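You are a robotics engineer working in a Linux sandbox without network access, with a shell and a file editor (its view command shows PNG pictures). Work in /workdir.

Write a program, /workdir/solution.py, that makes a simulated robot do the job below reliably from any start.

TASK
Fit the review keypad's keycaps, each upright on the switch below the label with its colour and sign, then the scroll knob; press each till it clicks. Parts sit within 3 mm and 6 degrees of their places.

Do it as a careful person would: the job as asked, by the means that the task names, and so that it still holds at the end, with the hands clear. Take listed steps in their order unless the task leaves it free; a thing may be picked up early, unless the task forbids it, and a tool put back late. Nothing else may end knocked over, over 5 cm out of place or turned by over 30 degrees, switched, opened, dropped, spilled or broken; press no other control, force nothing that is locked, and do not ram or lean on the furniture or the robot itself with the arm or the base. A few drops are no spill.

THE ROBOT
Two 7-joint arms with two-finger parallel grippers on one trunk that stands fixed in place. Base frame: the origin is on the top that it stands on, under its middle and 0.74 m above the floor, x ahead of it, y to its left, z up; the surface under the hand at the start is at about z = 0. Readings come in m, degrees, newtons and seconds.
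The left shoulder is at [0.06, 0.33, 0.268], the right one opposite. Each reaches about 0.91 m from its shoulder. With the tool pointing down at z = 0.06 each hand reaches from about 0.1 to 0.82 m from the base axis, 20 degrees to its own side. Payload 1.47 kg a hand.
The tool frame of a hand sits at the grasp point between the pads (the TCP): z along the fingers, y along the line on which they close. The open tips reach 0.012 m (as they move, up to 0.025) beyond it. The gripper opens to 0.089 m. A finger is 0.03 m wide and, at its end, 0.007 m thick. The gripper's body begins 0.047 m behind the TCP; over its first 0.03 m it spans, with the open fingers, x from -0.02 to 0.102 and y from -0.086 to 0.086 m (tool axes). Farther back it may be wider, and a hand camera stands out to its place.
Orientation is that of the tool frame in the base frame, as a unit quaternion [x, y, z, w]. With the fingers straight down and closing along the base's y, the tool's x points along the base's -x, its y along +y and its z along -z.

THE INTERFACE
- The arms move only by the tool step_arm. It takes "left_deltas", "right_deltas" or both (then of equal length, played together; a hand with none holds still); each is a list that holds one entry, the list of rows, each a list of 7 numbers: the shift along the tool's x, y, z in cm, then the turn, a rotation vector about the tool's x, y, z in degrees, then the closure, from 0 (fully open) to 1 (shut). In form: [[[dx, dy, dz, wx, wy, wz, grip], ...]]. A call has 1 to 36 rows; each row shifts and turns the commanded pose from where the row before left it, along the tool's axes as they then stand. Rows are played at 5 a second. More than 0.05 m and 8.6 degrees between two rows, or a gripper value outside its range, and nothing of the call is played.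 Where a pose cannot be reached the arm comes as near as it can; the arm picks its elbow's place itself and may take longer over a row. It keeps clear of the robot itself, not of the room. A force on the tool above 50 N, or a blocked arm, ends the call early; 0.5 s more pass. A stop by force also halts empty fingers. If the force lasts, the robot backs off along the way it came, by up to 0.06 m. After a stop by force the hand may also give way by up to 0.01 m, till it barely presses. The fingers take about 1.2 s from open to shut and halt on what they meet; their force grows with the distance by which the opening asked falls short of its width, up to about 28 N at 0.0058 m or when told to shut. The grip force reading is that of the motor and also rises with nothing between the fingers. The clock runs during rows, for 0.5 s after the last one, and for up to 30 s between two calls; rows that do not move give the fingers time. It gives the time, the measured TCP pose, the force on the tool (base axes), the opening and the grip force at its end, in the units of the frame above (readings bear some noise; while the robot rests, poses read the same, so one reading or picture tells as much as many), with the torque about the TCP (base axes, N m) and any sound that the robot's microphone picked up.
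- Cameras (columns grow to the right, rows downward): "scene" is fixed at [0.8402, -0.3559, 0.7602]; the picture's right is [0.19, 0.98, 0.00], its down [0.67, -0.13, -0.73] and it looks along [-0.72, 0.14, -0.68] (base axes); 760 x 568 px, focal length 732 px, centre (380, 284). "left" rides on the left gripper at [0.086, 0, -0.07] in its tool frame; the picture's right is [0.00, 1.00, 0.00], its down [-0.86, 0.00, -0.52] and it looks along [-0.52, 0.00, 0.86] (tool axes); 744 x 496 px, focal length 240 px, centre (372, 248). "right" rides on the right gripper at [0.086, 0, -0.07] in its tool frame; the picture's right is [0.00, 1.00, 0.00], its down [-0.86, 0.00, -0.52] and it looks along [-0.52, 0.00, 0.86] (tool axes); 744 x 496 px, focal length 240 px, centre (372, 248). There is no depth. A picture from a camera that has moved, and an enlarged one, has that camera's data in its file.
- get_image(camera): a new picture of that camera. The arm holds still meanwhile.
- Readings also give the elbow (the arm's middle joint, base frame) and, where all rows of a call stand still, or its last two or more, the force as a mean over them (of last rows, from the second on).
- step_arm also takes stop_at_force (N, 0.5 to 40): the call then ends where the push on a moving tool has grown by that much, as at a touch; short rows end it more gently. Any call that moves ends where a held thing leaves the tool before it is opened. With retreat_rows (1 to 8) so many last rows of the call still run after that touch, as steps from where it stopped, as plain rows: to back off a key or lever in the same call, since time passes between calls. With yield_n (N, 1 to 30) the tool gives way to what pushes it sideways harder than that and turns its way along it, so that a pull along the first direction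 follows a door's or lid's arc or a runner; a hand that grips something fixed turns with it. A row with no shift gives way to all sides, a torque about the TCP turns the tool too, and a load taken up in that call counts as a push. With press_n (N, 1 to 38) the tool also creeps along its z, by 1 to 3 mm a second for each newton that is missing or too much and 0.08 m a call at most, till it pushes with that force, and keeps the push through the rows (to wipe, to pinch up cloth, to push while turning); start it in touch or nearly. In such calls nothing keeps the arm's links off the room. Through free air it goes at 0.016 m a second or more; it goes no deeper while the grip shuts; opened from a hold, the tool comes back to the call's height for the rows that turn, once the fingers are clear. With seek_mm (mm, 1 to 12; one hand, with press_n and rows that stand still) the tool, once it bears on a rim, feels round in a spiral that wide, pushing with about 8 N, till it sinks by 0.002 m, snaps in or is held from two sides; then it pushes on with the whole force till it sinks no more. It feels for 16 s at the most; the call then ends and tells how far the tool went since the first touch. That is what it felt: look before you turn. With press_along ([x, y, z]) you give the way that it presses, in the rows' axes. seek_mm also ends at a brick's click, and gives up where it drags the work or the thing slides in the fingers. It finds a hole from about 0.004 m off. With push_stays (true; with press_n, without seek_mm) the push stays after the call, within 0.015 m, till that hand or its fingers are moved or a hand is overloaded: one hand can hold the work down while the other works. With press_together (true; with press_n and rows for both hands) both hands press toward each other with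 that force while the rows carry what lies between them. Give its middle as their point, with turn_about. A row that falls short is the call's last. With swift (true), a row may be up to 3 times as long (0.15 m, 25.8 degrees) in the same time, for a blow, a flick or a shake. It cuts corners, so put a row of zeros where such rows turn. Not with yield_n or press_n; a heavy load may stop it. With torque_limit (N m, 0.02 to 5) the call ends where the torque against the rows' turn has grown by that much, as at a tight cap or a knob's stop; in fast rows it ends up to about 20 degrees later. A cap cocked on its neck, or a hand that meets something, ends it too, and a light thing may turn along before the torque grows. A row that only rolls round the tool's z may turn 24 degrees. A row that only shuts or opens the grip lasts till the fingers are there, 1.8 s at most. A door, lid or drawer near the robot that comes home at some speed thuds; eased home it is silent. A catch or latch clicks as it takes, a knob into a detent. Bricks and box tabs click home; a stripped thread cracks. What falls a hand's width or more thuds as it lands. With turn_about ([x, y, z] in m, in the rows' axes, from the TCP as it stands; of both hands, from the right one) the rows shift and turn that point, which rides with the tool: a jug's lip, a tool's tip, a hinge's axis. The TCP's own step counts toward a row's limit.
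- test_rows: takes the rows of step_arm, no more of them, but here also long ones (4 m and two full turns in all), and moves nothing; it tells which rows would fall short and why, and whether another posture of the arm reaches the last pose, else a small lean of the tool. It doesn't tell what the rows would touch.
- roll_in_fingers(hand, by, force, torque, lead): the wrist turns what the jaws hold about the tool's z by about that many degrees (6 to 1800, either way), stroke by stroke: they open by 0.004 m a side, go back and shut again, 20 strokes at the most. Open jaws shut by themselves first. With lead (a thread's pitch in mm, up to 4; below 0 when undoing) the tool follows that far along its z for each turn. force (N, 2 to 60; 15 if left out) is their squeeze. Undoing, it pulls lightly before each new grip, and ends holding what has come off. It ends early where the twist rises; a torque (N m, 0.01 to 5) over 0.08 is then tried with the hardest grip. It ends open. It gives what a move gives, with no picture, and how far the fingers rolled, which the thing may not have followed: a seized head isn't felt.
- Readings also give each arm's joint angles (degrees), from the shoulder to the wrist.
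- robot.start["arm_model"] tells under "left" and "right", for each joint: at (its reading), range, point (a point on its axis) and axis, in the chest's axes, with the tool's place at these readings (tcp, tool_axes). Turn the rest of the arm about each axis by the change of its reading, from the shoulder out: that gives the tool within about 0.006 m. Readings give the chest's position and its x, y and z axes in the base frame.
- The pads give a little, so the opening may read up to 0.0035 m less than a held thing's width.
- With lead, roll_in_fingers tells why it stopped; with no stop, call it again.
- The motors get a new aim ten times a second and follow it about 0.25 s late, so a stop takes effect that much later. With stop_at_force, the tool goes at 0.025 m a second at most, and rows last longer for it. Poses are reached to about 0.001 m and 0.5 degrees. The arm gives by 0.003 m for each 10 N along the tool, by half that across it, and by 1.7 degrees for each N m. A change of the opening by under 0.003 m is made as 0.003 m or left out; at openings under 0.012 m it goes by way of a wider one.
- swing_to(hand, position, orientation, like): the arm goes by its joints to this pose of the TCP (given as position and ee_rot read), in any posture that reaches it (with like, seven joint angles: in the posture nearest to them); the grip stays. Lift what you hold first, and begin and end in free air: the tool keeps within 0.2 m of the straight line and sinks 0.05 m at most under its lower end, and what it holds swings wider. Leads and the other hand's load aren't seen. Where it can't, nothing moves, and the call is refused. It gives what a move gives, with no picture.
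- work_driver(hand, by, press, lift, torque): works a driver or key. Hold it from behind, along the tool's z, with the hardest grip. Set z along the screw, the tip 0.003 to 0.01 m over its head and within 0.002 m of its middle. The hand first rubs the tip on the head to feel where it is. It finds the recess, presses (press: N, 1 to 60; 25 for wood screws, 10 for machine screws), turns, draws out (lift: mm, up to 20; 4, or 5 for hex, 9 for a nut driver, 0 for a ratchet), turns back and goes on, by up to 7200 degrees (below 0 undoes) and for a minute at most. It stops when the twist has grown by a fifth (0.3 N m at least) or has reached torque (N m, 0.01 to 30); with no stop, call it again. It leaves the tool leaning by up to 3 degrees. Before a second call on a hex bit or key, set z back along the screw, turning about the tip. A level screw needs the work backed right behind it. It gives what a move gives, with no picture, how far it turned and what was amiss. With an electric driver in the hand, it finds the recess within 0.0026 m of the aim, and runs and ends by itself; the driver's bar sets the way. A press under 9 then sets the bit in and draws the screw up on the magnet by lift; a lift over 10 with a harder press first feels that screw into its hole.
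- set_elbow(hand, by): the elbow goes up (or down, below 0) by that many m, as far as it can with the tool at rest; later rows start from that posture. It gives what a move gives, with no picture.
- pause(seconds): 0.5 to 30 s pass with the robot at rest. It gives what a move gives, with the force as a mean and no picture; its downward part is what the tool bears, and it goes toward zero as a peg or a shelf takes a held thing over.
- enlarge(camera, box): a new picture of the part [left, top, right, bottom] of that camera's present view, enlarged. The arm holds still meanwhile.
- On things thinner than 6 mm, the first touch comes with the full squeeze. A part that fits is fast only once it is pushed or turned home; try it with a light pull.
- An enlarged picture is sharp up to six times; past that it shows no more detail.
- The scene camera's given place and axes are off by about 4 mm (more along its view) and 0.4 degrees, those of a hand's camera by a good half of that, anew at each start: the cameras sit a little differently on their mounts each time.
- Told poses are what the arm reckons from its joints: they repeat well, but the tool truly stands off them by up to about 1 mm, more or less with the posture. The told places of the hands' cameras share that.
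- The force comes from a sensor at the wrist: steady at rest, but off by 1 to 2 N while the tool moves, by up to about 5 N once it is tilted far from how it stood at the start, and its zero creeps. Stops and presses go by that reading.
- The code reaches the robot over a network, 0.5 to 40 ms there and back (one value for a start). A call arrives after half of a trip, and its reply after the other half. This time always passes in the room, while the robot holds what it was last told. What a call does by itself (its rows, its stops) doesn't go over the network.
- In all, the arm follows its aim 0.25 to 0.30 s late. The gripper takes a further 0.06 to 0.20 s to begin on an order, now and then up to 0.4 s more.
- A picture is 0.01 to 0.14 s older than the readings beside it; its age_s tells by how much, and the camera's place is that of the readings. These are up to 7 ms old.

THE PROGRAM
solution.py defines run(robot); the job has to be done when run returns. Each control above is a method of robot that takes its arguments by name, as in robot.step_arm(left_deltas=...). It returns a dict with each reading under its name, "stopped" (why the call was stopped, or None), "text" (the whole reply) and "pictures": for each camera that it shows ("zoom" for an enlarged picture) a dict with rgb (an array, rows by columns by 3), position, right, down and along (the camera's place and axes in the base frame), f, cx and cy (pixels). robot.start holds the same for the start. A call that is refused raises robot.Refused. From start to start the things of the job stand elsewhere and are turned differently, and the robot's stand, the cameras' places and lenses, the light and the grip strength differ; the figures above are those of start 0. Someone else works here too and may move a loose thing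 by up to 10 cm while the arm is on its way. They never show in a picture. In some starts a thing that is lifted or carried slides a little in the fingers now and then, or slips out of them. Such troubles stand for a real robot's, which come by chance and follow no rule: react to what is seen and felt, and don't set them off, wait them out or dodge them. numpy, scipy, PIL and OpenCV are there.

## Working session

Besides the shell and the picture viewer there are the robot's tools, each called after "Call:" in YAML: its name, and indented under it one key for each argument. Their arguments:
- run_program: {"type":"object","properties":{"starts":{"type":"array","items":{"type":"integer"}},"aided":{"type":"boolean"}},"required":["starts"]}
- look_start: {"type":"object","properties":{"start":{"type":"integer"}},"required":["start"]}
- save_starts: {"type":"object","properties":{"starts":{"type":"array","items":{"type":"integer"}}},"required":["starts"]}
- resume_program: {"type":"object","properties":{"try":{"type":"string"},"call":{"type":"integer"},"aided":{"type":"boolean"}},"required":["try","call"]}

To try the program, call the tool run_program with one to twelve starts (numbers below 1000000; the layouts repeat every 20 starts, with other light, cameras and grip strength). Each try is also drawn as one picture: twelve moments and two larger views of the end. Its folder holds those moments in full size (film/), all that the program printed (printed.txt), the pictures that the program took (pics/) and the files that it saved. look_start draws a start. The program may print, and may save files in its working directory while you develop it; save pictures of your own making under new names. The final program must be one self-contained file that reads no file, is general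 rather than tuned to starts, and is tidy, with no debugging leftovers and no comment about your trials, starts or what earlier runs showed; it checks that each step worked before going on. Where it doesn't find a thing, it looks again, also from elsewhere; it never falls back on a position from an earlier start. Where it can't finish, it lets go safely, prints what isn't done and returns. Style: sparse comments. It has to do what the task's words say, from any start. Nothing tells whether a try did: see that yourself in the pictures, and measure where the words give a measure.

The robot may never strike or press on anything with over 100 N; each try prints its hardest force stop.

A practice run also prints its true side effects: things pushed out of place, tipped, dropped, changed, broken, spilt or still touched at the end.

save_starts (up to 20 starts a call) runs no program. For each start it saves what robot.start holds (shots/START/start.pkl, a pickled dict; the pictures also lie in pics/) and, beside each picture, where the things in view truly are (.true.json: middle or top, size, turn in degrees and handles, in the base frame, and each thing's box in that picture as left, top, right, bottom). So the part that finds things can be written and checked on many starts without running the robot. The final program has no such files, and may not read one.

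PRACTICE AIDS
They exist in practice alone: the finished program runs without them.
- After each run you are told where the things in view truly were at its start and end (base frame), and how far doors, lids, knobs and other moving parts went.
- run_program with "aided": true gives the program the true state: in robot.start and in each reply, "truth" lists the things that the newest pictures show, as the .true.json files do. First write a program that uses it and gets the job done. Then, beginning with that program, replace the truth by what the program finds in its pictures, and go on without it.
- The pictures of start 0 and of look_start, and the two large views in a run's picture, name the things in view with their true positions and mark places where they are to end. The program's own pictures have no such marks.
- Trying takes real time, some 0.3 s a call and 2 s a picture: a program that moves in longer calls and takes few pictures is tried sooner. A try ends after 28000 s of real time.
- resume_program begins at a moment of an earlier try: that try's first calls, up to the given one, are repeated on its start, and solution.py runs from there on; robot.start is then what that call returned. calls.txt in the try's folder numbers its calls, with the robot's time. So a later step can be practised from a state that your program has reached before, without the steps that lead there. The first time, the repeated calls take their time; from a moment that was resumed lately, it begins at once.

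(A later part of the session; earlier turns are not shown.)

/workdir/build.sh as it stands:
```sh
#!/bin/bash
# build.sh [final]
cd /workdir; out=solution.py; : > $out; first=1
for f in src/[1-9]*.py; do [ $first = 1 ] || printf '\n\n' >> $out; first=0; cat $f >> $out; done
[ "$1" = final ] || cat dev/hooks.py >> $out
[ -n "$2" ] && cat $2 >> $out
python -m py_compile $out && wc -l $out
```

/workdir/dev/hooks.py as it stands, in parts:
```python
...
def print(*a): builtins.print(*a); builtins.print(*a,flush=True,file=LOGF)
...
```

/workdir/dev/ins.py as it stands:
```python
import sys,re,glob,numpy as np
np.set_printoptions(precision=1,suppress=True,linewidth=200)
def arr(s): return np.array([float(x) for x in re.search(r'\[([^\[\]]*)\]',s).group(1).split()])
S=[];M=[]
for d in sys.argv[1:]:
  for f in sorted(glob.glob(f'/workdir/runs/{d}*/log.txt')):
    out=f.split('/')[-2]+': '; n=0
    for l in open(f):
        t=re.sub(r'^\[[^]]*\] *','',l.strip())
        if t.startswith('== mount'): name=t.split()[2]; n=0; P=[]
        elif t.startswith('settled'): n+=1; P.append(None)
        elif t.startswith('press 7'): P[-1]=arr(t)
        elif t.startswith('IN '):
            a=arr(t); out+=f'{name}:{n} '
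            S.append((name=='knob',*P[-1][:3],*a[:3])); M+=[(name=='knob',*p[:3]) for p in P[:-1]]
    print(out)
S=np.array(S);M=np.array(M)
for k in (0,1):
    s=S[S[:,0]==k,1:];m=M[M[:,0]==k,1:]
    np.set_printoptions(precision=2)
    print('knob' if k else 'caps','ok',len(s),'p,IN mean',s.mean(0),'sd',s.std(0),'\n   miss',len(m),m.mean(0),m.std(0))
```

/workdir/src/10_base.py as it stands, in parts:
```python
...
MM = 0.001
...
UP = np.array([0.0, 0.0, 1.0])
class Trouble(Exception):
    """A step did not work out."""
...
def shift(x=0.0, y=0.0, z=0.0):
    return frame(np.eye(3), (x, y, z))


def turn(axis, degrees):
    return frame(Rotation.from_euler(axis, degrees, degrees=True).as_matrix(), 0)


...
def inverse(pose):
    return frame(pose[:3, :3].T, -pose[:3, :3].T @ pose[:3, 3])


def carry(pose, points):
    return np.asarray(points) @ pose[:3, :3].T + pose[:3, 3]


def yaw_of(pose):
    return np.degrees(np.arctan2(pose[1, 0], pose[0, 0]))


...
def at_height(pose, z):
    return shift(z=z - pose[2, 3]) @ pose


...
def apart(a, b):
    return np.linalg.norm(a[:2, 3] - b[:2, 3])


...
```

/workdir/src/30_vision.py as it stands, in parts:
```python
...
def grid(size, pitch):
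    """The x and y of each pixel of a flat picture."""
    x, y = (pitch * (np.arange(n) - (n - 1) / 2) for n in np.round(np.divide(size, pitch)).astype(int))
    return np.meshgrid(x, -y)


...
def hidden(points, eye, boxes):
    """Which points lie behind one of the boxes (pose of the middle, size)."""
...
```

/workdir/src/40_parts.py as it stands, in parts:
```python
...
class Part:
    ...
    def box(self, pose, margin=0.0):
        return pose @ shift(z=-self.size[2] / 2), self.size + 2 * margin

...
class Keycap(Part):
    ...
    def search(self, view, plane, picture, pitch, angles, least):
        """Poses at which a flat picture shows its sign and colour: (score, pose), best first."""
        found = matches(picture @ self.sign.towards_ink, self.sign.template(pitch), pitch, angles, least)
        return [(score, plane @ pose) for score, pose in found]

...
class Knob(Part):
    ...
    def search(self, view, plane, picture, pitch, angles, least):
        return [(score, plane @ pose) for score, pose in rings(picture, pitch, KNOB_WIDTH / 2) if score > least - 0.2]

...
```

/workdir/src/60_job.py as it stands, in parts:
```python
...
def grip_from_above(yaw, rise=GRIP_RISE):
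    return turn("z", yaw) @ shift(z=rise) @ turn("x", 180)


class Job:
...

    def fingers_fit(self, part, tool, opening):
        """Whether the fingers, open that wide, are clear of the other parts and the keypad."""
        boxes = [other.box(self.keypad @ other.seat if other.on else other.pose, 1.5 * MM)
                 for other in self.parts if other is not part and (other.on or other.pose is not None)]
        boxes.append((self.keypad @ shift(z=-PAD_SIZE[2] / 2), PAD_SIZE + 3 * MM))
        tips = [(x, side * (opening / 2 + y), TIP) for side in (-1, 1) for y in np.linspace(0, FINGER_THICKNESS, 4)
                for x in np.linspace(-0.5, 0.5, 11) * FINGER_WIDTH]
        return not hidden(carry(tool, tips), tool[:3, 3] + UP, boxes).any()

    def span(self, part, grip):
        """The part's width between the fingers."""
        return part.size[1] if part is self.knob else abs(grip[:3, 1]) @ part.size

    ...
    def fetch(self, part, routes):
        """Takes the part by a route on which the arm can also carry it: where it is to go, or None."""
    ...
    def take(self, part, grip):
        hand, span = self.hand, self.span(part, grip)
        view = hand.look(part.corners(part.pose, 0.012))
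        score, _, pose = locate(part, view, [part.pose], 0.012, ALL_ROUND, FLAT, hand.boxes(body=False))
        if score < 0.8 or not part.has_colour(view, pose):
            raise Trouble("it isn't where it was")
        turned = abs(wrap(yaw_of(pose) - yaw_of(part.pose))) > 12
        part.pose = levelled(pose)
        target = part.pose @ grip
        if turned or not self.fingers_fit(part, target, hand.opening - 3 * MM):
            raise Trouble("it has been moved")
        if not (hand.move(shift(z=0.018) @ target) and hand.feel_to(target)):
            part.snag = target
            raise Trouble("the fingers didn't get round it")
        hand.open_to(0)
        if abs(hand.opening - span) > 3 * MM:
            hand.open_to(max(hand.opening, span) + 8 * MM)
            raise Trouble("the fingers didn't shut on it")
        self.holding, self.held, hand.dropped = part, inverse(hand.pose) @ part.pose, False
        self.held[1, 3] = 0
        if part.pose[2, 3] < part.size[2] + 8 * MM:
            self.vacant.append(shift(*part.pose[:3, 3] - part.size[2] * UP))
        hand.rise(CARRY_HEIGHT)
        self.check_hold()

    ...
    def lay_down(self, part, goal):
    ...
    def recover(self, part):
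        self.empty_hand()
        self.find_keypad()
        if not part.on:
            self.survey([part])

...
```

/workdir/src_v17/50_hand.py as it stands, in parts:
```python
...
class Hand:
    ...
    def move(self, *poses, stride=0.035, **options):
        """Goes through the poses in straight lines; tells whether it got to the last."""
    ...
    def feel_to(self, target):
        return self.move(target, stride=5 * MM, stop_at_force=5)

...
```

```bash
cd /workdir && grep -E "== mount|taken|route|stopped in|no swing|no way" runs/025_start120/log.txt | cut -c1-150 | tail -32; python dev/ins.py 025 | tail -20
```

```text
[ 485| 171]   route yaw -97 -> 169 [-21.  23.  59. 126. 151. -45. -26.]
[ 513| 187]   taken [ 357.37 -181.25   20.21] yaw -97.1 tilt [0. 0.] [0.97 0.93] open 0.022 J [-22.  24.  61. 126. 150. -45. -25.]
[ 567| 209] == mount two try 0
[ 568| 209]   route yaw -100 -> 169 [-50.  23.  74. 134. 147. -44. -32.]
[ 608| 230] == mount undo try 0
[ 611| 230]   route yaw -2 -> -11 [ -62.   24.   78.  136.  145.  -44. -136.]
[ 634| 245]   taken [ 353.59 -312.86   20.11] yaw 178.1 tilt [0. 0.] [0.98 0.95] open 0.022 J [ -62.   25.   79.  136.  144.  -45. -135.]
[ 698| 274] == mount down try 0
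[ 700| 274]   route yaw -92 -> 169 [-35.  24.  80. 137. 145. -45. -17.]
[ 722| 287]   taken [ 305.27 -178.99   19.33] yaw -91.8 tilt [0. 0.] [0.98 1.  ] open 0.022 J [-35.  24.  80. 137. 145. -45. -18.]
[ 779| 311] == mount four try 0
[ 780| 311]   route yaw 92 -> -11 [-49.  15.  82. 140. 156. -40. 140.]
[ 802| 324]   taken [ 303.8  -223.09   20.37] yaw -87.9 tilt [0. 0.] [0.97 0.95] open 0.022 J [-48.  15.  80. 140. 158. -40. 137.]
[ 875| 356] == mount one try 0
[ 876| 356]   route yaw -86 -> 169 [-43.  24.  96. 146. 143. -44. -11.]
[ 897| 368]   taken [ 253.48 -177.46   19.63] yaw -86.0 tilt [0. 0.] [0.99 0.95] open 0.022 J [-45.  25.  98. 146. 143. -44. -12.]
[ 962| 396] == mount three try 0
[ 963| 396]   route yaw 178 -> -11 [-80.  26. 100. 148. 141. -44.  53.]
[ 986| 409]   taken [ 300.78 -311.52   20.69] yaw -1.8 tilt [0. 0.] [0.99 0.89] open 0.022 J [-80.  25. 100. 147. 142. -44.  52.]
[1056| 441] == mount done try 0
[1057| 441]   route yaw -83 -> 169 [-60.  30. 107. 152. 138. -46. -16.]
[1077| 453]   taken [ 252.16 -222.13   20.71] yaw -82.6 tilt [0. 0.] [0.99 0.98] open 0.022 J [-60.  31. 107. 152. 137. -47. -14.]
[1129| 476] == mount up try 0
[1130| 476]   route yaw -92 -> 169 [-75.  34. 113. 157. 136. -47. -12.]
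[1151| 490]   taken [ 251.05 -265.89   19.83] yaw -91.9 tilt [0. 0.] [1.   0.99] open 0.022 J [-74.  36. 113. 158. 134. -49. -10.]
[1210| 518] == mount two try 1
[1211| 518]   route yaw -100 -> 169 [-18.  26.  46. 117. 153. -47. -35.]
[1237| 531]   taken [ 411.23 -216.06   19.35] yaw -99.9 tilt [0. 0.] [0.98 0.98] open 0.022 J [-20.  28.  49. 117. 152. -48. -34.]
[1304| 558] == mount knob try 0
[1307| 558]   route yaw -90 -> -11 [ -67.  -24.   58.  157. -149.  -41. -125.]
[1314| 563]    no swing [ -67.  -24.   58.  157. -149.  -41. -125.] [-41.  12. 106. 116. 168. -67.  80.]
[1342| 581]   taken [ 245.73 -310.8    21.47] yaw -0.0 tilt [0. 0.] [0.99 0.77] open 0.0239 J [ -64.  -23.   56.  157. -150.  -40. -124.]
025_start104: report:2 reply:1 remove:1 five:1 two:1 undo:1 down:1 four:1 one:1 three:1 done:1 up:1 knob:1 
025_start107: report:1 reply:2 remove:1 five:1 two:1 undo:1 down:1 four:1 three:1 one:1 done:1 up:1 knob:1 
025_start111: report:1 remove:1 five:1 two:1 undo:1 down:1 four:1 three:1 one:1 done:1 up:1 reply:1 knob:1 
025_start112: report:1 remove:1 reply:1 five:1 undo:1 two:1 down:1 three:1 four:1 done:1 up:1 one:1 knob:1 
025_start113: report:1 reply:1 remove:1 five:1 undo:1 two:1 down:1 four:1 three:1 one:1 done:1 up:1 knob:1 
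025_start114: report:1 reply:1 remove:1 five:1 two:1 undo:1 down:1 four:1 three:1 one:1 done:1 up:1 knob:1 
025_start115: remove:1 reply:1 report:1 undo:1 two:1 five:1 three:1 four:1 down:1 up:1 done:1 one:1 knob:1 
025_start116: report:1 reply:1 remove:1 five:1 two:1 undo:1 down:1 four:1 three:1 one:2 done:1 up:1 knob:1 
025_start117: report:1 remove:1 reply:1 five:1 undo:1 down:1 three:1 four:1 one:1 done:1 up:1 two:1 knob:1 
025_start118: report:1 reply:1 five:1 two:1 undo:1 down:1 four:1 three:1 one:1 done:1 up:1 remove:1 knob:1 
025_start119: report:1 reply:1 remove:2 five:1 two:1 down:1 undo:1 four:1 one:1 three:1 done:1 up:1 knob:1 
025_start120: report:1 reply:1 remove:1 five:1 undo:1 down:1 four:1 one:1 three:1 done:1 up:1 two:1 knob:1 
caps ok 144 p,IN mean [-0.15 -0.   -1.02  0.08  0.01 -1.25] sd [0.35 0.32 0.42 0.42 0.28 0.49] 
   miss 4 [ 0.09  0.5  -4.6 ] [0.72 0.18 0.93]
knob ok 12 p,IN mean [ 0.08 -0.04 -0.35  0.13 -0.05 -0.32] sd [0.26 0.29 0.22 0.25 0.27 0.14] 
   miss 0 [nan nan nan] [nan nan nan]/workdir/dev/ins.py:21: RuntimeWarning: Mean of empty slice.
  print('knob' if k else 'caps','ok',len(s),'p,IN mean',s.mean(0),'sd',s.std(0),'\n   miss',len(m),m.mean(0),m.std(0))
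numpy/_core/_methods.py:136: RuntimeWarning: invalid value encountered in divide
  ret = um.true_divide(
numpy/_core/_methods.py:222: RuntimeWarning: Degrees of freedom <= 0 for slice
  ret = _var(a, axis=axis, dtype=dtype, out=out, ddof=ddof,
numpy/_core/_methods.py:180: RuntimeWarning: invalid value encountered in divide
  arrmean = um.true_divide(arrmean, div, out=arrmean,
numpy/_core/_methods.py:211: RuntimeWarning: invalid value encountered in divide
  ret = um.true_divide(
```

```bash
cd /workdir && python - <<'E'
import re,glob,numpy as np
for f in sorted(glob.glob('runs/0[12]*/log.txt')):
    if f[5:8] in('018','020','022','024'): continue
    seen={}
    for l in open(f):
        m=re.search(r'  at (\w+) \[([^\]]*)\] yaw (\S+)',l)
        if m:
            p=np.array(m[2].split(),float); n=m[1]
            if n in seen and np.linalg.norm(p[:2]-seen[n][0][:2])>5: print(f[5:18],n,seen[n][0].round(),'->',p.round(),'d',np.linalg.norm(p-seen[n][0]).round(),'yaw',seen[n][1],m[3])
            seen[n]=(p,m[3])
E
```

```text
021_start71/l five [ 348. -188.   20.] -> [ 391. -210.   19.] d 48.0 yaw -92.9 -97.3
021_start75/l down [ 294. -302.   18.] -> [ 279. -361.   17.] d 61.0 yaw -87.2 -92.9
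021_start79/l down [ 278. -180.   21.] -> [ 339. -189.   19.] d 61.0 yaw -93.5 -93.6
025_start111/ reply [ 402. -251.   21.] -> [ 402. -199.   21.] d 52.0 yaw -88.1 -88.2
025_start117/ two [ 313. -340.   19.] -> [ 370. -301.   19.] d 68.0 yaw -98.4 -99.2
025_start118/ remove [ 420. -314.   19.] -> [ 402. -289.   19.] d 31.0 yaw -83.6 -82.4
025_start120/ two [ 354. -269.   20.] -> [ 411. -217.   19.] d 78.0 yaw -99.9 -99.8
```

```bash
cd /workdir && cat > dev/x8.py <<'E'


_survey=Job.survey
def survey(j,wanted):
    _survey(j,wanted)
    if STATE.get('crowded'): return
    STATE['crowded']=True
    from scipy.spatial import Delaunay
    rng=np.random.default_rng(int(abs(j.keypad[0,3])*1e6))
    hull=Delaunay([p.pose[:2,3] for p in j.parts]); moved=[]
    for k in range(2):
        for _ in range(3000):
            a,b=(j.parts[i] for i in rng.choice(13,2,replace=False))
            if a in moved or b in moved: continue
            t=rng.uniform(0,6.3); r=rng.uniform(.032,.039)
            goal=at_height(shift(*b.pose[:3,3])@shift(r*np.cos(t),r*np.sin(t))@turn('z',yaw_of(a.pose)+rng.normal(0,4)),a.pose[2,3])
            if hull.find_simplex(goal[:2,3])<0 or not .02<apart(goal,a.pose)<.1: continue
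            x,y=grid(a.size[:2]+MM,MM); pts=carry(goal,np.c_[x.ravel(),y.ravel(),0*x.ravel()-.008])
            if hidden(pts,goal[:3,3]+UP,[o.box(o.pose,6*MM) for o in j.parts if o is not a]).any(): continue
            if j.fingers_fit(a,goal@grip_from_above(0),a.size[1]+10*MM): continue
            routes=[(g,goal,0) for g in map(grip_from_above,(0,90,180,270)) if j.fingers_fit(a,goal@g,j.span(a,g)+5*MM)]
            if not routes: continue
            old=a.pose; STATE['part']=a.name
            try:
                if j.fetch(a,routes) is None: continue
                j.lay_down(a,goal)
            except Trouble as e:
                print('setup:',e); j.recover(a); continue
            print('CROWD',a.name,'by',b.name,carry(inverse(b.pose),a.pose[:3,3])[:2]*1000,'forgot' if k else '')
            moved.append(a)
            if k: a.pose=old
            break
    j.vacant=[]
Job.survey=survey
E
./build.sh dev dev/x8.py
```

```text
1389 solution.py
```

Call:
run_program:
  starts: [124,127,129,130,133,139,126,137]
  aided: false

```text
start 124: the program ran to its end; ended at 776 s after 660 calls; force stops 0; side effects: none; picture: runs/026_start124/film.png
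truly, at the start (base frame, m): review keypad middle [0.207, -0.039, 0.017], turned 82.0 degrees; one-star keycap middle [0.2, -0.19, 0.012], turned -84.0 degrees; two-star keycap middle [0.305, -0.277, 0.012], turned -98.0 degrees; three-star keycap middle [0.253, -0.322, 0.012], turned 0.0 degrees; four-star keycap middle [0.253, -0.234, 0.012], turned -86.0 degrees; five-star keycap middle [0.304, -0.189, 0.012], turned -95.0 degrees; remove keycap middle [0.357, -0.315, 0.012], turned -87.0 degrees; report keycap middle [0.356, -0.195, 0.012], turned -94.0 degrees; reply keycap middle [0.357, -0.255, 0.012], turned -90.0 degrees; up keycap middle [0.201, -0.278, 0.012], turned -90.0 degrees; down keycap middle [0.252, -0.19, 0.012], turned -90.0 degrees; undo keycap middle [0.305, -0.321, 0.012], turned -180.0 degrees; done keycap middle [0.201, -0.234, 0.012], turned -81.0 degrees; scroll knob middle [0.201, -0.322, 0.013], turned -90.0 degrees; mug middle [0.549, -0.04, 0.038], turned -115.0 degrees; desk fan vanes middle [0.687, -0.545, 0.265], turned to 0.0 degrees (shut 0.0, open 180.0)
truly, at the end (base frame, m): review keypad middle [0.207, -0.039, 0.017], turned 82.0 degrees; one-star keycap middle [0.16, -0.105, 0.032], turned 82.0 degrees; two-star keycap middle [0.164, -0.077, 0.032], turned 82.0 degrees; three-star keycap middle [0.168, -0.05, 0.032], turned 82.0 degrees; four-star keycap middle [0.172, -0.022, 0.032], turned 82.0 degrees; five-star keycap middle [0.176, 0.006, 0.032], turned 82.0 degrees; remove keycap middle [0.203, -0.102, 0.032], turned 82.0 degrees; report keycap middle [0.21, -0.055, 0.032], turned 82.0 degrees; reply keycap middle [0.216, -0.009, 0.032], turned 82.0 degrees; up keycap middle [0.243, -0.117, 0.032], turned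 82.0 degrees; down keycap middle [0.247, -0.089, 0.032], turned 82.0 degrees; undo keycap middle [0.255, -0.034, 0.032], turned 83.0 degrees; done keycap middle [0.259, -0.006, 0.032], turned 82.0 degrees; scroll knob middle [0.185, 0.04, 0.033], turned -8.0 degrees; keycap tray middle [0.279, -0.255, 0.004], turned -90.0 degrees; computer mouse middle [0.425, 0.106, 0.018], turned -77.0 degrees
truly, parts that move: desk fan vanes turns from 0 (shut) to 180 (open) degrees: 0 at the start, 0 to 0 on the way, 0 at the end; right mouse button slides from 0 (shut) to 1 (open) mm: -0 at the start, -0 to -0 on the way, -0 at the end; right arrow key slides from 0 (shut) to 1 (open) mm: -0 at the start, -0 to -0 on the way, -0 at the end
CROWD five by report [ 21.89 -31.75] 
CROWD three by four [31.89 -5.46] forgot
report: no grip reaches it
one: it isn't where it was

start 127: the program ran to its end; ended at 798 s after 695 calls; force stops 0; side effects: none; picture: runs/026_start127/film.png
truly, at the start (base frame, m): review keypad middle [0.348, -0.038, 0.017], turned -6.0 degrees; one-star keycap middle [0.212, -0.185, 0.012], turned -81.0 degrees; two-star keycap middle [0.321, -0.267, 0.012], turned -95.0 degrees; three-star keycap middle [0.271, -0.314, 0.012], turned 3.0 degrees; four-star keycap middle [0.266, -0.226, 0.012], turned -83.0 degrees; five-star keycap middle [0.316, -0.18, 0.012], turned -92.0 degrees; remove keycap middle [0.375, -0.302, 0.012], turned -84.0 degrees; report keycap middle [0.368, -0.183, 0.012], turned -91.0 degrees; reply keycap middle [0.371, -0.242, 0.012], turned -87.0 degrees; up keycap middle [0.217, -0.273, 0.012], turned -87.0 degrees; down keycap middle [0.264, -0.183, 0.012], turned -87.0 degrees; undo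 keycap middle [0.323, -0.311, 0.012], turned -177.0 degrees; done keycap middle [0.214, -0.229, 0.012], turned -78.0 degrees; scroll knob middle [0.219, -0.317, 0.013], turned -87.0 degrees; desk fan vanes middle [0.687, -0.544, 0.265], turned to 0.0 degrees (shut 0.0, open 180.0); right mouse button middle [0.46, 0.089, 0.023], slid to -0.0 (shut 0.0, open 0.001)
truly, at the end (base frame, m): review keypad middle [0.348, -0.038, 0.017], turned -6.0 degrees; one-star keycap middle [0.281, 0.007, 0.032], turned -6.0 degrees; two-star keycap middle [0.308, 0.004, 0.032], turned -5.0 degrees; three-star keycap middle [0.336, 0.001, 0.032], turned -6.0 degrees; four-star keycap middle [0.364, -0.002, 0.032], turned -6.0 degrees; five-star keycap middle [0.392, -0.005, 0.032], turned -6.0 degrees; remove keycap middle [0.285, -0.036, 0.032], turned -6.0 degrees; report keycap middle [0.332, -0.041, 0.032], turned -6.0 degrees; reply keycap middle [0.379, -0.046, 0.032], turned -6.0 degrees; up keycap middle [0.272, -0.077, 0.032], turned -6.0 degrees; down keycap middle [0.3, -0.08, 0.032], turned -6.0 degrees; undo keycap middle [0.355, -0.086, 0.032], turned -6.0 degrees; done keycap middle [0.383, -0.088, 0.032], turned -6.0 degrees; scroll knob middle [0.426, -0.012, 0.033], turned -1.0 degrees; right mouse button middle [0.46, 0.089, 0.023], slid to -0.0 (shut 0.0, open 0.001); left mouse button middle [0.455, 0.11, 0.031], slid to -0.0 (shut 0.0, open 0.001)
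truly, parts that move: desk fan vanes turns from 0 (shut) to 180 (open) degrees: 0 at the start, 0 to 0 on the way, 0 at the end; right mouse button slides from 0 (shut) to 1 (open) mm: -0 at the start, -0 to -0 on the way, -0 at the end; left mouse button slides from 0 (shut) to 1 (open) mm: -0 at the start, -0 to -0 on the way, -0 at the end; scroll wheel turns from 0 (shut) to 360 (open) degrees: 0 at the start, 0 to 0 on the way, 0 at the end
CROWD four by five [32.05 16.83] 
CROWD two by three [24.97 28.35] forgot
two: it isn't where it was
undo: it has been moved
undo: it has been moved
two: it has been moved
undo: it has been moved
two: it has been moved
undo: it has been moved

start 129: the program ran to its end; ended at 743 s after 647 calls; force stops 0; side effects: none; picture: runs/026_start129/film.png
truly, at the start (base frame, m): review keypad middle [0.212, -0.001, 0.017], turned 111.0 degrees; one-star keycap middle [0.213, -0.206, 0.012], turned -82.0 degrees; two-star keycap middle [0.319, -0.291, 0.012], turned -96.0 degrees; three-star keycap middle [0.268, -0.337, 0.012], turned 2.0 degrees; four-star keycap middle [0.266, -0.249, 0.012], turned -84.0 degrees; five-star keycap middle [0.316, -0.203, 0.012], turned -93.0 degrees; remove keycap middle [0.372, -0.327, 0.012], turned -85.0 degrees; report keycap middle [0.369, -0.207, 0.012], turned -92.0 degrees; reply keycap middle [0.37, -0.267, 0.012], turned -88.0 degrees; up keycap middle [0.215, -0.294, 0.012], turned -88.0 degrees; down keycap middle [0.265, -0.205, 0.012], turned -88.0 degrees; undo keycap middle [0.32, -0.335, 0.012], turned -178.0 degrees; done keycap middle [0.214, -0.25, 0.012], turned -79.0 degrees; scroll knob middle [0.216, -0.338, 0.013], turned -88.0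 degrees; desk fan vanes middle [0.687, -0.544, 0.265], turned to 0.0 degrees (shut 0.0, open 180.0); rubber stamp middle [0.32, -0.43, 0.039], turned -85.0 degrees
truly, at the end (base frame, m): review keypad middle [0.212, 0.0, 0.017], turned 111.0 degrees; one-star keycap middle [0.203, -0.081, 0.032], turned 111.0 degrees; two-star keycap middle [0.193, -0.055, 0.032], turned 110.0 degrees; three-star keycap middle [0.183, -0.028, 0.032], turned 111.0 degrees; four-star keycap middle [0.173, -0.002, 0.032], turned 111.0 degrees; five-star keycap middle [0.163, 0.024, 0.032], turned 111.0 degrees; remove keycap middle [0.239, -0.058, 0.032], turned 111.0 degrees; report keycap middle [0.222, -0.014, 0.032], turned 111.0 degrees; reply keycap middle [0.206, 0.03, 0.032], turned 111.0 degrees; up keycap middle [0.281, -0.051, 0.032], turned 110.0 degrees; down keycap middle [0.272, -0.025, 0.032], turned 111.0 degrees; undo keycap middle [0.252, 0.027, 0.032], turned 111.0 degrees; done keycap middle [0.242, 0.053, 0.032], turned 110.0 degrees; scroll knob middle [0.155, 0.058, 0.033], turned -22.0 degrees; computer mouse middle [0.425, 0.106, 0.018], turned -77.0 degrees; mouse forward button middle [0.431, 0.132, 0.027], slid to -0.0 (shut 0.0, open 0.001)
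truly, parts that move: desk fan vanes turns from 0 (shut) to 180 (open) degrees: 0 at the start, 0 to 0 on the way, 0 at the end; mouse forward button slides from 0 (shut) to 1 (open) mm: -0 at the start, -0 to -0 on the way, -0 at the end; right mouse button slides from 0 (shut) to 1 (open) mm: -0 at the start, -0 to -0 on the way, -0 at the end; right arrow key slides from 0 (shut) to 1 (open) mm: -0 at the start, -0 to -0 on the way, -0 at the end
CROWD two by four [-1.41 38.18] 
CROWD five by report [ 26.18 -26.79] forgot
five: it isn't where it was
two: the fingers didn't shut on it

start 130: the program ran to its end; ended at 763 s after 650 calls; force stops 0; side effects: none; picture: runs/026_start130/film.png
truly, at the start (base frame, m): review keypad middle [0.198, 0.028, 0.017], turned -130.0 degrees; one-star keycap middle [0.208, -0.191, 0.012], turned -87.0 degrees; two-star keycap middle [0.308, -0.284, 0.012], turned -101.0 degrees; three-star keycap middle [0.254, -0.325, 0.012], turned -3.0 degrees; four-star keycap middle [0.258, -0.238, 0.012], turned -89.0 degrees; five-star keycap middle [0.312, -0.196, 0.012], turned -98.0 degrees; remove keycap middle [0.358, -0.325, 0.012], turned -90.0 degrees; report keycap middle [0.364, -0.205, 0.012], turned -97.0 degrees; reply keycap middle [0.361, -0.265, 0.012], turned -93.0 degrees; up keycap middle [0.204, -0.279, 0.012], turned -93.0 degrees; down keycap middle [0.26, -0.194, 0.012], turned -93.0 degrees; undo keycap middle [0.306, -0.328, 0.012], turned 177.0 degrees; done keycap middle [0.206, -0.235, 0.012], turned -84.0 degrees; scroll knob middle [0.202, -0.323, 0.013], turned -93.0 degrees; mug middle [0.549, -0.04, 0.038], turned -115.0 degrees; right mouse button middle [0.46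, 0.089, 0.023], slid to -0.0 (shut 0.0, open 0.001)
truly, at the end (base frame, m): review keypad middle [0.198, 0.028, 0.017], turned -130.0 degrees; one-star keycap middle [0.272, 0.06, 0.032], turned -130.0 degrees; two-star keycap middle [0.254, 0.038, 0.032], turned -129.0 degrees; three-star keycap middle [0.237, 0.017, 0.032], turned -129.0 degrees; four-star keycap middle [0.219, -0.005, 0.032], turned -130.0 degrees; five-star keycap middle [0.201, -0.027, 0.032], turned -130.0 degrees; remove keycap middle [0.234, 0.08, 0.032], turned -129.0 degrees; report keycap middle [0.204, 0.043, 0.032], turned -130.0 degrees; reply keycap middle [0.174, 0.007, 0.032], turned -130.0 degrees; up keycap middle [0.208, 0.113, 0.032], turned -130.0 degrees; down keycap middle [0.19, 0.092, 0.032], turned -130.0 degrees; undo keycap middle [0.154, 0.049, 0.032], turned -130.0 degrees; done keycap middle [0.136, 0.027, 0.032], turned -131.0 degrees; scroll knob middle [0.175, -0.051, 0.033], turned -43.0 degrees; mouse back button middle [0.416, 0.129, 0.027], slid to -0.0 (shut 0.0, open 0.001); computer mouse middle [0.425, 0.106, 0.018], turned -77.0 degrees
truly, parts that move: right mouse button slides from 0 (shut) to 1 (open) mm: -0 at the start, -0 to -0 on the way, -0 at the end; mouse back button slides from 0 (shut) to 1 (open) mm: -0 at the start, -0 to -0 on the way, -0 at the end; right arrow key slides from 0 (shut) to 1 (open) mm: -0 at the start, -0 to -0 on the way, -0 at the end; down arrow key slides from 0 (shut) to 1 (open) mm: -0 at the start, -0 to -0 on the way, -0 at the end
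CROWD knob by two [ -0.79 -35.43] 
CROWD four by reply [-16.06 -29.94] forgot
reply: the fingers didn't get round it

start 133: the program ran to its end; ended at 764 s after 687 calls; force stops 0; side effects: none; picture: runs/026_start133/film.png
truly, at the start (base frame, m): review keypad middle [0.188, -0.035, 0.017], turned 114.0 degrees; one-star keycap middle [0.189, -0.24, 0.012], turned -88.0 degrees; two-star keycap middle [0.287, -0.335, 0.012], turned -102.0 degrees; three-star keycap middle [0.232, -0.376, 0.012], turned -4.0 degrees; four-star keycap middle [0.238, -0.288, 0.012], turned -90.0 degrees; five-star keycap middle [0.293, -0.248, 0.012], turned -99.0 degrees; remove keycap middle [0.336, -0.377, 0.012], turned -91.0 degrees; report keycap middle [0.344, -0.257, 0.012], turned -98.0 degrees; reply keycap middle [0.34, -0.317, 0.012], turned -94.0 degrees; up keycap middle [0.183, -0.328, 0.012], turned -94.0 degrees; down keycap middle [0.241, -0.244, 0.012], turned -94.0 degrees; undo keycap middle [0.284, -0.379, 0.012], turned 176.0 degrees; done keycap middle [0.186, -0.284, 0.012], turned -85.0 degrees; scroll knob middle [0.18, -0.372, 0.013], turned -94.0 degrees; index card middle [0.24, -0.64, 0.0], turned -6.0 degrees; left mouse button middle [0.405, 0.06, 0.031], slid to -0.0 (shut 0.0, open 0.001)
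truly, at the end (base frame, m): review keypad middle [0.188, -0.035, 0.017], turned 114.0 degrees; one-star keycap middle [0.184, -0.116, 0.032], turned 113.0 degrees; two-star keycap middle [0.172, -0.09, 0.032], turned 114.0 degrees; three-star keycap middle [0.161, -0.065, 0.032], turned 113.0 degrees; four-star keycap middle [0.15, -0.039, 0.032], turned 114.0 degrees; five-star keycap middle [0.138, -0.013, 0.032], turned 114.0 degrees; remove keycap middle [0.218, -0.091, 0.032], turned 114.0 degrees; report keycap middle [0.199, -0.048, 0.032], turned 114.0 degrees; reply keycap middle [0.18, -0.005, 0.032], turned 114.0 degrees; up keycap middle [0.26, -0.082, 0.032], turned 114.0 degrees; down keycap middle [0.249, -0.057, 0.032], turned 114.0 degrees; undo keycap middle [0.227, -0.005, 0.032], turned 114.0 degrees; done keycap middle [0.215, 0.02, 0.032], turned 114.0 degrees; scroll knob middle [0.128, 0.02, 0.033], turned -26.0 degrees; computer mouse middle [0.375, 0.056, 0.018], turned -77.0 degrees; left mouse button middle [0.405, 0.06, 0.031], slid to -0.0 (shut 0.0, open 0.001)
truly, parts that move: left mouse button slides from 0 (shut) to 1 (open) mm: -0 at the start, -0 to -0 on the way, -0 at the end; letter f key slides from 0 (shut) to 1 (open) mm: -0 at the start, -0 to -0 on the way, -0 at the end; letter d key slides from 0 (shut) to 1 (open) mm: -0 at the start, -0 to -0 on the way, -0 at the end; right mouse button slides from 0 (shut) to 1 (open) mm: -0 at the start, -0 to -0 on the way, -0 at the end; right arrow key slides from 0 (shut) to 1 (open) mm: -0 at the start, -0 to -0 on the way, -0 at the end
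CROWD undo by five [36.52  1.87] 
CROWD three by four [32.74 -2.99] forgot
three: it isn't where it was

start 139: the program ran to its end; ended at 755 s after 655 calls; force stops 0; side effects: none; picture: runs/026_start139/film.png
truly, at the start (base frame, m): review keypad middle [0.261, -0.019, 0.017], turned 89.0 degrees; one-star keycap middle [0.226, -0.176, 0.012], turned -87.0 degrees; two-star keycap middle [0.325, -0.27, 0.012], turned -101.0 degrees; three-star keycap middle [0.271, -0.311, 0.012], turned -3.0 degrees; four-star keycap middle [0.276, -0.223, 0.012], turned -89.0 degrees; five-star keycap middle [0.33, -0.182, 0.012], turned -98.0 degrees; remove keycap middle [0.375, -0.31, 0.012], turned -90.0 degrees; report keycap middle [0.382, -0.191, 0.012], turned -97.0 degrees; reply keycap middle [0.378, -0.251, 0.012], turned -93.0 degrees; up keycap middle [0.221, -0.264, 0.012], turned -93.0 degrees; down keycap middle [0.278, -0.179, 0.012], turned -93.0 degrees; undo keycap middle [0.323, -0.314, 0.012], turned 177.0 degrees; done keycap middle [0.224, -0.22, 0.012], turned -84.0 degrees; scroll knob middle [0.219, -0.308, 0.013], turned -93.0 degrees; mug middle [0.549, -0.04, 0.038], turned -115.0 degrees; right mouse button middle [0.46, 0.089, 0.023], slid to -0.0 (shut 0.0, open 0.001)
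truly, at the end (base frame, m): review keypad middle [0.261, -0.019, 0.017], turned 89.0 degrees; one-star keycap middle [0.223, -0.091, 0.032], turned 89.0 degrees; two-star keycap middle [0.223, -0.063, 0.032], turned 90.0 degrees; three-star keycap middle [0.224, -0.035, 0.032], turned 90.0 degrees; four-star keycap middle [0.224, -0.007, 0.032], turned 90.0 degrees; five-star keycap middle [0.224, 0.021, 0.032], turned 89.0 degrees; remove keycap middle [0.265, -0.082, 0.032], turned 89.0 degrees; report keycap middle [0.266, -0.035, 0.032], turned 90.0 degrees; reply keycap middle [0.266, 0.012, 0.032], turned 90.0 degrees; up keycap middle [0.307, -0.092, 0.032], turned 89.0 degrees; down keycap middle [0.307, -0.064, 0.032], turned 89.0 degrees; undo keycap middle [0.308, -0.008, 0.032], turned 90.0 degrees; done keycap middle [0.308, 0.02, 0.032], turned 89.0 degrees; scroll knob middle [0.229, 0.056, 0.033], turned -49.0 degrees; mouse back button middle [0.416, 0.129, 0.027], slid to -0.0 (shut 0.0, open 0.001); computer mouse middle [0.425, 0.106, 0.018], turned -77.0 degrees
truly, parts that move: right mouse button slides from 0 (shut) to 1 (open) mm: -0 at the start, -0 to -0 on the way, -0 at the end; desk fan vanes turns from 0 (shut) to 180 (open) degrees: 0 at the start, 0 to 0 on the way, 0 at the end; mouse back button slides from 0 (shut) to 1 (open) mm: -0 at the start, -0 to -0 on the way, -0 at the end
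CROWD two by reply [-23.55 -29.42] 
CROWD undo by three [19.99 27.96] forgot
undo: it isn't where it was

start 126: the program ran to its end; ended at 724 s after 633 calls; force stops 0; side effects: none; picture: runs/026_start126/film.png
truly, at the start (base frame, m): review keypad middle [0.209, -0.035, 0.017], turned -87.0 degrees; one-star keycap middle [0.216, -0.215, 0.012], turned -84.0 degrees; two-star keycap middle [0.32, -0.303, 0.012], turned -98.0 degrees; three-star keycap middle [0.268, -0.347, 0.012], turned 0.0 degrees; four-star keycap middle [0.268, -0.259, 0.012], turned -86.0 degrees; five-star keycap middle [0.32, -0.215, 0.012], turned -95.0 degrees; remove keycap middle [0.372, -0.341, 0.012], turned -87.0 degrees; report keycap middle [0.372, -0.221, 0.012], turned -94.0 degrees; reply keycap middle [0.372, -0.281, 0.012], turned -90.0 degrees; up keycap middle [0.216, -0.303, 0.012], turned -90.0 degrees; down keycap middle [0.268, -0.215, 0.012], turned -90.0 degrees; undo keycap middle [0.32, -0.347, 0.012], turned -180.0 degrees; done keycap middle [0.216, -0.259, 0.012], turned -81.0 degrees; scroll knob middle [0.216, -0.347, 0.013], turned -90.0 degrees; rubber stamp middle [0.32, -0.43, 0.039], turned -85.0 degrees; ink pad middle [0.454, -0.43, 0.006], turned -90.0 degrees
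truly, at the end (base frame, m): review keypad middle [0.209, -0.035, 0.017], turned -87.0 degrees; one-star keycap middle [0.242, 0.039, 0.032], turned -88.0 degrees; two-star keycap middle [0.244, 0.011, 0.032], turned -86.0 degrees; three-star keycap middle [0.245, -0.017, 0.032], turned -87.0 degrees; four-star keycap middle [0.246, -0.045, 0.032], turned -88.0 degrees; five-star keycap middle [0.248, -0.073, 0.032], turned -87.0 degrees; remove keycap middle [0.201, 0.028, 0.032], turned -87.0 degrees; report keycap middle [0.203, -0.019, 0.032], turned -87.0 degrees; reply keycap middle [0.205, -0.066, 0.032], turned -87.0 degrees; up keycap middle [0.158, 0.035, 0.032], turned -87.0 degrees; down keycap middle [0.16, 0.007, 0.032], turned -87.0 degrees; undo keycap middle [0.162, -0.049, 0.032], turned -87.0 degrees; done keycap middle [0.164, -0.077, 0.032], turned -88.0 degrees; scroll knob middle [0.245, -0.108, 0.033], turned -87.0 degrees; mouse back button middle [0.416, 0.129, 0.027], slid to -0.0 (shut 0.0, open 0.001); computer mouse middle [0.425, 0.106, 0.018], turned -77.0 degrees
truly, parts that move: mouse back button slides from 0 (shut) to 1 (open) mm: -0 at the start, -0 to -0 on the way, -0 at the end; mouse forward button slides from 0 (shut) to 1 (open) mm: -0 at the start, -0 to -0 on the way, -0 at the end; right arrow key slides from 0 (shut) to 1 (open) mm: -0 at the start, -0 to -0 on the way, -0 at the end
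CROWD five by four [-14.05  35.07] 
CROWD three by four [ 34.69 -13.51] forgot
three: it isn't where it was

start 137: the program ran to its end; ended at 744 s after 637 calls; force stops 0; side effects: none; picture: runs/026_start137/film.png
truly, at the start (base frame, m): review keypad middle [0.255, -0.103, 0.017], turned -7.0 degrees; one-star keycap middle [0.211, -0.251, 0.012], turned -84.0 degrees; two-star keycap middle [0.314, -0.34, 0.012], turned -98.0 degrees; three-star keycap middle [0.262, -0.384, 0.012], turned 0.0 degrees; four-star keycap middle [0.262, -0.296, 0.012], turned -86.0 degrees; five-star keycap middle [0.315, -0.252, 0.012], turned -95.0 degrees; remove keycap middle [0.366, -0.378, 0.012], turned -87.0 degrees; report keycap middle [0.367, -0.258, 0.012], turned -94.0 degrees; reply keycap middle [0.366, -0.318, 0.012], turned -90.0 degrees; up keycap middle [0.21, -0.339, 0.012], turned -90.0 degrees; down keycap middle [0.263, -0.252, 0.012], turned -90.0 degrees; undo keycap middle [0.314, -0.384, 0.012], turned 180.0 degrees; done keycap middle [0.21, -0.295, 0.012], turned -81.0 degrees; scroll knob middle [0.21, -0.383, 0.013], turned -90.0 degrees; left mouse button middle [0.455, 0.06, 0.031], slid to -0.0 (shut 0.0, open 0.001); desk fan vanes middle [0.687, -0.595, 0.265], turned to 0.0 degrees (shut 0.0, open 180.0)
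truly, at the end (base frame, m): review keypad middle [0.255, -0.103, 0.017], turned -7.0 degrees; one-star keycap middle [0.188, -0.057, 0.032], turned -7.0 degrees; two-star keycap middle [0.216, -0.06, 0.032], turned -7.0 degrees; three-star keycap middle [0.244, -0.064, 0.032], turned -7.0 degrees; four-star keycap middle [0.272, -0.067, 0.032], turned -7.0 degrees; five-star keycap middle [0.299, -0.071, 0.032], turned -7.0 degrees; remove keycap middle [0.192, -0.1, 0.032], turned -7.0 degrees; report keycap middle [0.239, -0.106, 0.032], turned -7.0 degrees; reply keycap middle [0.285, -0.111, 0.032], turned -7.0 degrees; up keycap middle [0.178, -0.14, 0.032], turned -7.0 degrees; down keycap middle [0.206, -0.144, 0.032], turned -7.0 degrees; undo keycap middle [0.261, -0.151, 0.032], turned -7.0 degrees; done keycap middle [0.289, -0.154, 0.032], turned -7.0 degrees; scroll knob middle [0.334, -0.079, 0.033], turned -7.0 degrees; computer mouse middle [0.425, 0.056, 0.018], turned -77.0 degrees; right mouse button middle [0.46, 0.039, 0.023], slid to -0.0 (shut 0.0, open 0.001)
truly, parts that move: left mouse button slides from 0 (shut) to 1 (open) mm: -0 at the start, -0 to -0 on the way, -0 at the end; desk fan vanes turns from 0 (shut) to 180 (open) degrees: 0 at the start, 0 to 0 on the way, 0 at the end; right mouse button slides from 0 (shut) to 1 (open) mm: -0 at the start, -0 to -0 on the way, -0 at the end
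CROWD down by one [ 9.16 31.05] 
CROWD two by reply [  7.63 -32.09] forgot
reply: the fingers didn't get round it
three: the fingers didn't shut on it
```

```bash
cd /workdir && grep -E "== mount|taken|route|stopped in|  at |^[a-z]+:|CROWD|tile" runs/026_start127/log.txt | cut -c1-170 | awk '/two: it isn/{f=1} f' | tail -62
```

```text
[ 661| 295]   at two [ 295.1  -283.51   20.28] yaw -90.3 tilt [0.22 0.31]
[ 661| 295] == mount undo try 0
[ 664| 295]   route yaw 4 -> 174 [  76.   14.  -80.  140. -159.  -39.  156.]
undo: it has been moved
[ 705| 313]   tile #63 [ 0.32 -0.31  0.02] two:0.97 three:0.96 up:0.98 down:0.98 undo:0.98
[ 705| 313]   at undo [ 324.67 -312.15   17.82] yaw -176.4 tilt [-0.18  0.41]
[ 705| 313] == mount down try 0
[ 709| 313]   route yaw -87 -> -6 [-43.  27.  96. 145. 139. -46.  -9.]
[ 752| 330]   taken [ 263.59 -182.49   19.96] yaw -86.4 tilt [0. 0.] [0.99 0.93] open 0.022 J [-45.  25.  96. 145. 142. -44. -13.]
[ 831| 352] == mount three try 0
[ 836| 352]   route yaw -86 -> -86 [-89.  29. 111. 154. 140. -44. -38.]
[ 873| 366]   taken [ 271.24 -314.76   20.33] yaw 3.5 tilt [0. 0.] [0.99 0.91] open 0.022 J [-88.  31. 110. 154. 137. -46. -35.]
[ 901| 372]    stop/heard: stopped in row 8 (right hand): the force on the tool changed by as much as was asked; the commanded pose now lies on the row's line, as far alo
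[ 908| 375]   route yaw 3 -> -6 [ -30.   20.   71.  134.  151.  -43. -122.]
[ 943| 388]   taken [ 316.86 -179.53   20.59] yaw 4.2 tilt [0. 0.] [0.98 0.98] open 0.022 J [ -30.   21.   72.  134.  150.  -43. -120.]
[1049| 419] == mount one try 0
[1050| 419]   route yaw -80 -> -6 [-47.  31. 110. 154. 137. -47.  -1.]
[1080| 432]   taken [ 211.53 -185.85   20.51] yaw -80.6 tilt [0. 0.] [0.99 0.93] open 0.022 J [-48.  34. 111. 156. 135. -48.   1.]
[1157| 457] == mount done try 0
[1159| 457]   route yaw -77 -> -6 [-69.  29. 120. 159. 142. -44. -18.]
[1190| 470]   taken [ 214.45 -229.48   20.25] yaw -77.3 tilt [0. 0.] [0.99 0.73] open 0.022 J [-68.  33. 120. 160. 139. -46. -14.]
[1283| 499] == mount up try 0
[1284| 499]   route yaw -86 -> -6 [-90.  29. 128. 162. 145. -43. -25.]
[1311| 510]   route yaw 94 -> 174 [ -38.  -23.   45.  160. -155.  -39.   72.]
[1326| 516]   route yaw -86 -> -6 [ -41.  -24.   47.  160. -153.  -40. -111.]
[1357| 530]   taken [ 216.66 -273.52   19.87] yaw -86.4 tilt [0. 0.] [0.99 0.93] open 0.022 J [ -32.  -21.   40.  160. -158.  -38. -104.]
[1430| 555] == mount undo try 1
[1432| 555]   route yaw 4 -> 174 [  76.   14.  -80.  140. -159.  -39.  156.]
undo: it has been moved
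[1476| 576]   tile #104 [ 0.32 -0.31  0.02] two:0.96 undo:0.98
[1476| 576]   at undo [ 324.76 -311.8    17.52] yaw -176.3 tilt [-0.48  0.15]
[1476| 576] == mount two try 1
[1477| 576]   route yaw -90 -> -6 [ 100.   18. -100.  146. -152.  -40. -112.]
two: it has been moved
[1514| 593]   tile #107 [ 0.29 -0.28  0.02] two:0.95 undo:0.97 knob:0.99
[1514| 593]   at two [ 294.59 -283.6    20.88] yaw -90.4 tilt [0.23 0.18]
[1514| 593] == mount undo try 2
[1516| 593]   route yaw 4 -> 174 [  76.   13.  -80.  140. -159.  -39.  156.]
undo: it has been moved
[1549| 610]   tile #110 [ 0.32 -0.31  0.02] two:0.95 undo:0.97
[1549| 610]   at undo [ 324.06 -311.22   17.42] yaw -176.5 tilt [-0.4  0.2]
[1549| 610] == mount two try 2
[1551| 610]   route yaw -90 -> -6 [ 100.   18. -100.  146. -152.  -40. -112.]
two: it has been moved
[1587| 627]   tile #113 [ 0.29 -0.28  0.02] two:0.96 undo:0.97 knob:0.99
[1587| 627]   at two [ 295.35 -283.8    19.82] yaw -90.4 tilt [0.2  0.48]
[1587| 627] == mount undo try 3
[1589| 627]   route yaw 4 -> 174 [  76.   13.  -80.  140. -159.  -39.  156.]
undo: it has been moved
[1624| 644]   tile #116 [ 0.32 -0.31  0.02] two:0.97 undo:0.98
[1624| 644]   at undo [ 325.31 -312.38   17.3 ] yaw -176.4 tilt [-0.51  0.25]
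[1624| 644] == mount two try 3
[1626| 644]   route yaw -90 -> -6 [  99.   18.  -99.  146. -152.  -40. -113.]
[1654| 658]   taken [ 294.52 -284.68   20.43] yaw -90.6 tilt [0. 0.] [0.98 0.92] open 0.022 J [  98.   17.  -99.  146. -152.  -40. -112.]
[1711| 679] == mount undo try 4
[1712| 679]   route yaw -176 -> -6 [  79.   17.  -85.  141. -153.  -40.  -31.]
[1739| 693]   taken [ 323.21 -311.12   19.64] yaw -176.5 tilt [0. 0.] [0.98 0.9 ] open 0.022 J [  78.   18.  -85.  141. -152.  -41.  -32.]
[1816| 722] == mount knob try 0
[1821| 722]   route yaw 135 -> 174 [ 59. -23. -42. 161. 156. -39.  84.]
[1849| 739]   route yaw 135 -> 174 [ -51.  -23.   42.  161. -155.  -39.   14.]
[1871| 748]   route yaw 90 -> 174 [ -50.  -23.   42.  161. -156.  -39.   60.]
[1898| 761]   taken [ 219.62 -316.66   21.33] yaw -0.0 tilt [0. 0.] [0.99 0.78] open 0.024 J [ -46.  -22.   39.  161. -158.  -38.   63.]
```

```bash
cd /workdir && python - <<'E'
def sub(f,a,b):
    s=open(f).read(); assert s.count(a)==1,(f,a,s.count(a)); open(f,'w').write(s.replace(a,b))
f='src/60_job.py'
sub(f,'''    def fingers_fit(self, part, tool, opening):''','''    def fingers_fit(self, part, tool, opening, margin=1.5 * MM):''')
sub(f,'''other.pose, 1.5 * MM)''','''other.pose, margin)''')
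sub(f,'''PAD_SIZE + 3 * MM))''','''PAD_SIZE + 2 * margin))''')
sub(f,'''        if turned or not self.fingers_fit(part, target, hand.opening - 3 * MM):
            raise Trouble("it has been moved")
        if not (hand.move(shift(z=0.018) @ target) and hand.feel_to(target)):
            part.snag = target
            raise Trouble("the fingers didn't get round it")
''','''        if turned:
            raise Trouble("it has been turned")
        if not (self.fingers_fit(part, target, hand.opening, margin=0)
                and hand.move(shift(z=0.018) @ target) and hand.feel_to(target)):
            part.snag = target
            raise Trouble("the fingers don't get round it")
''')
E
./build.sh; cp -r src src_v18
```

```text
1356 solution.py
```

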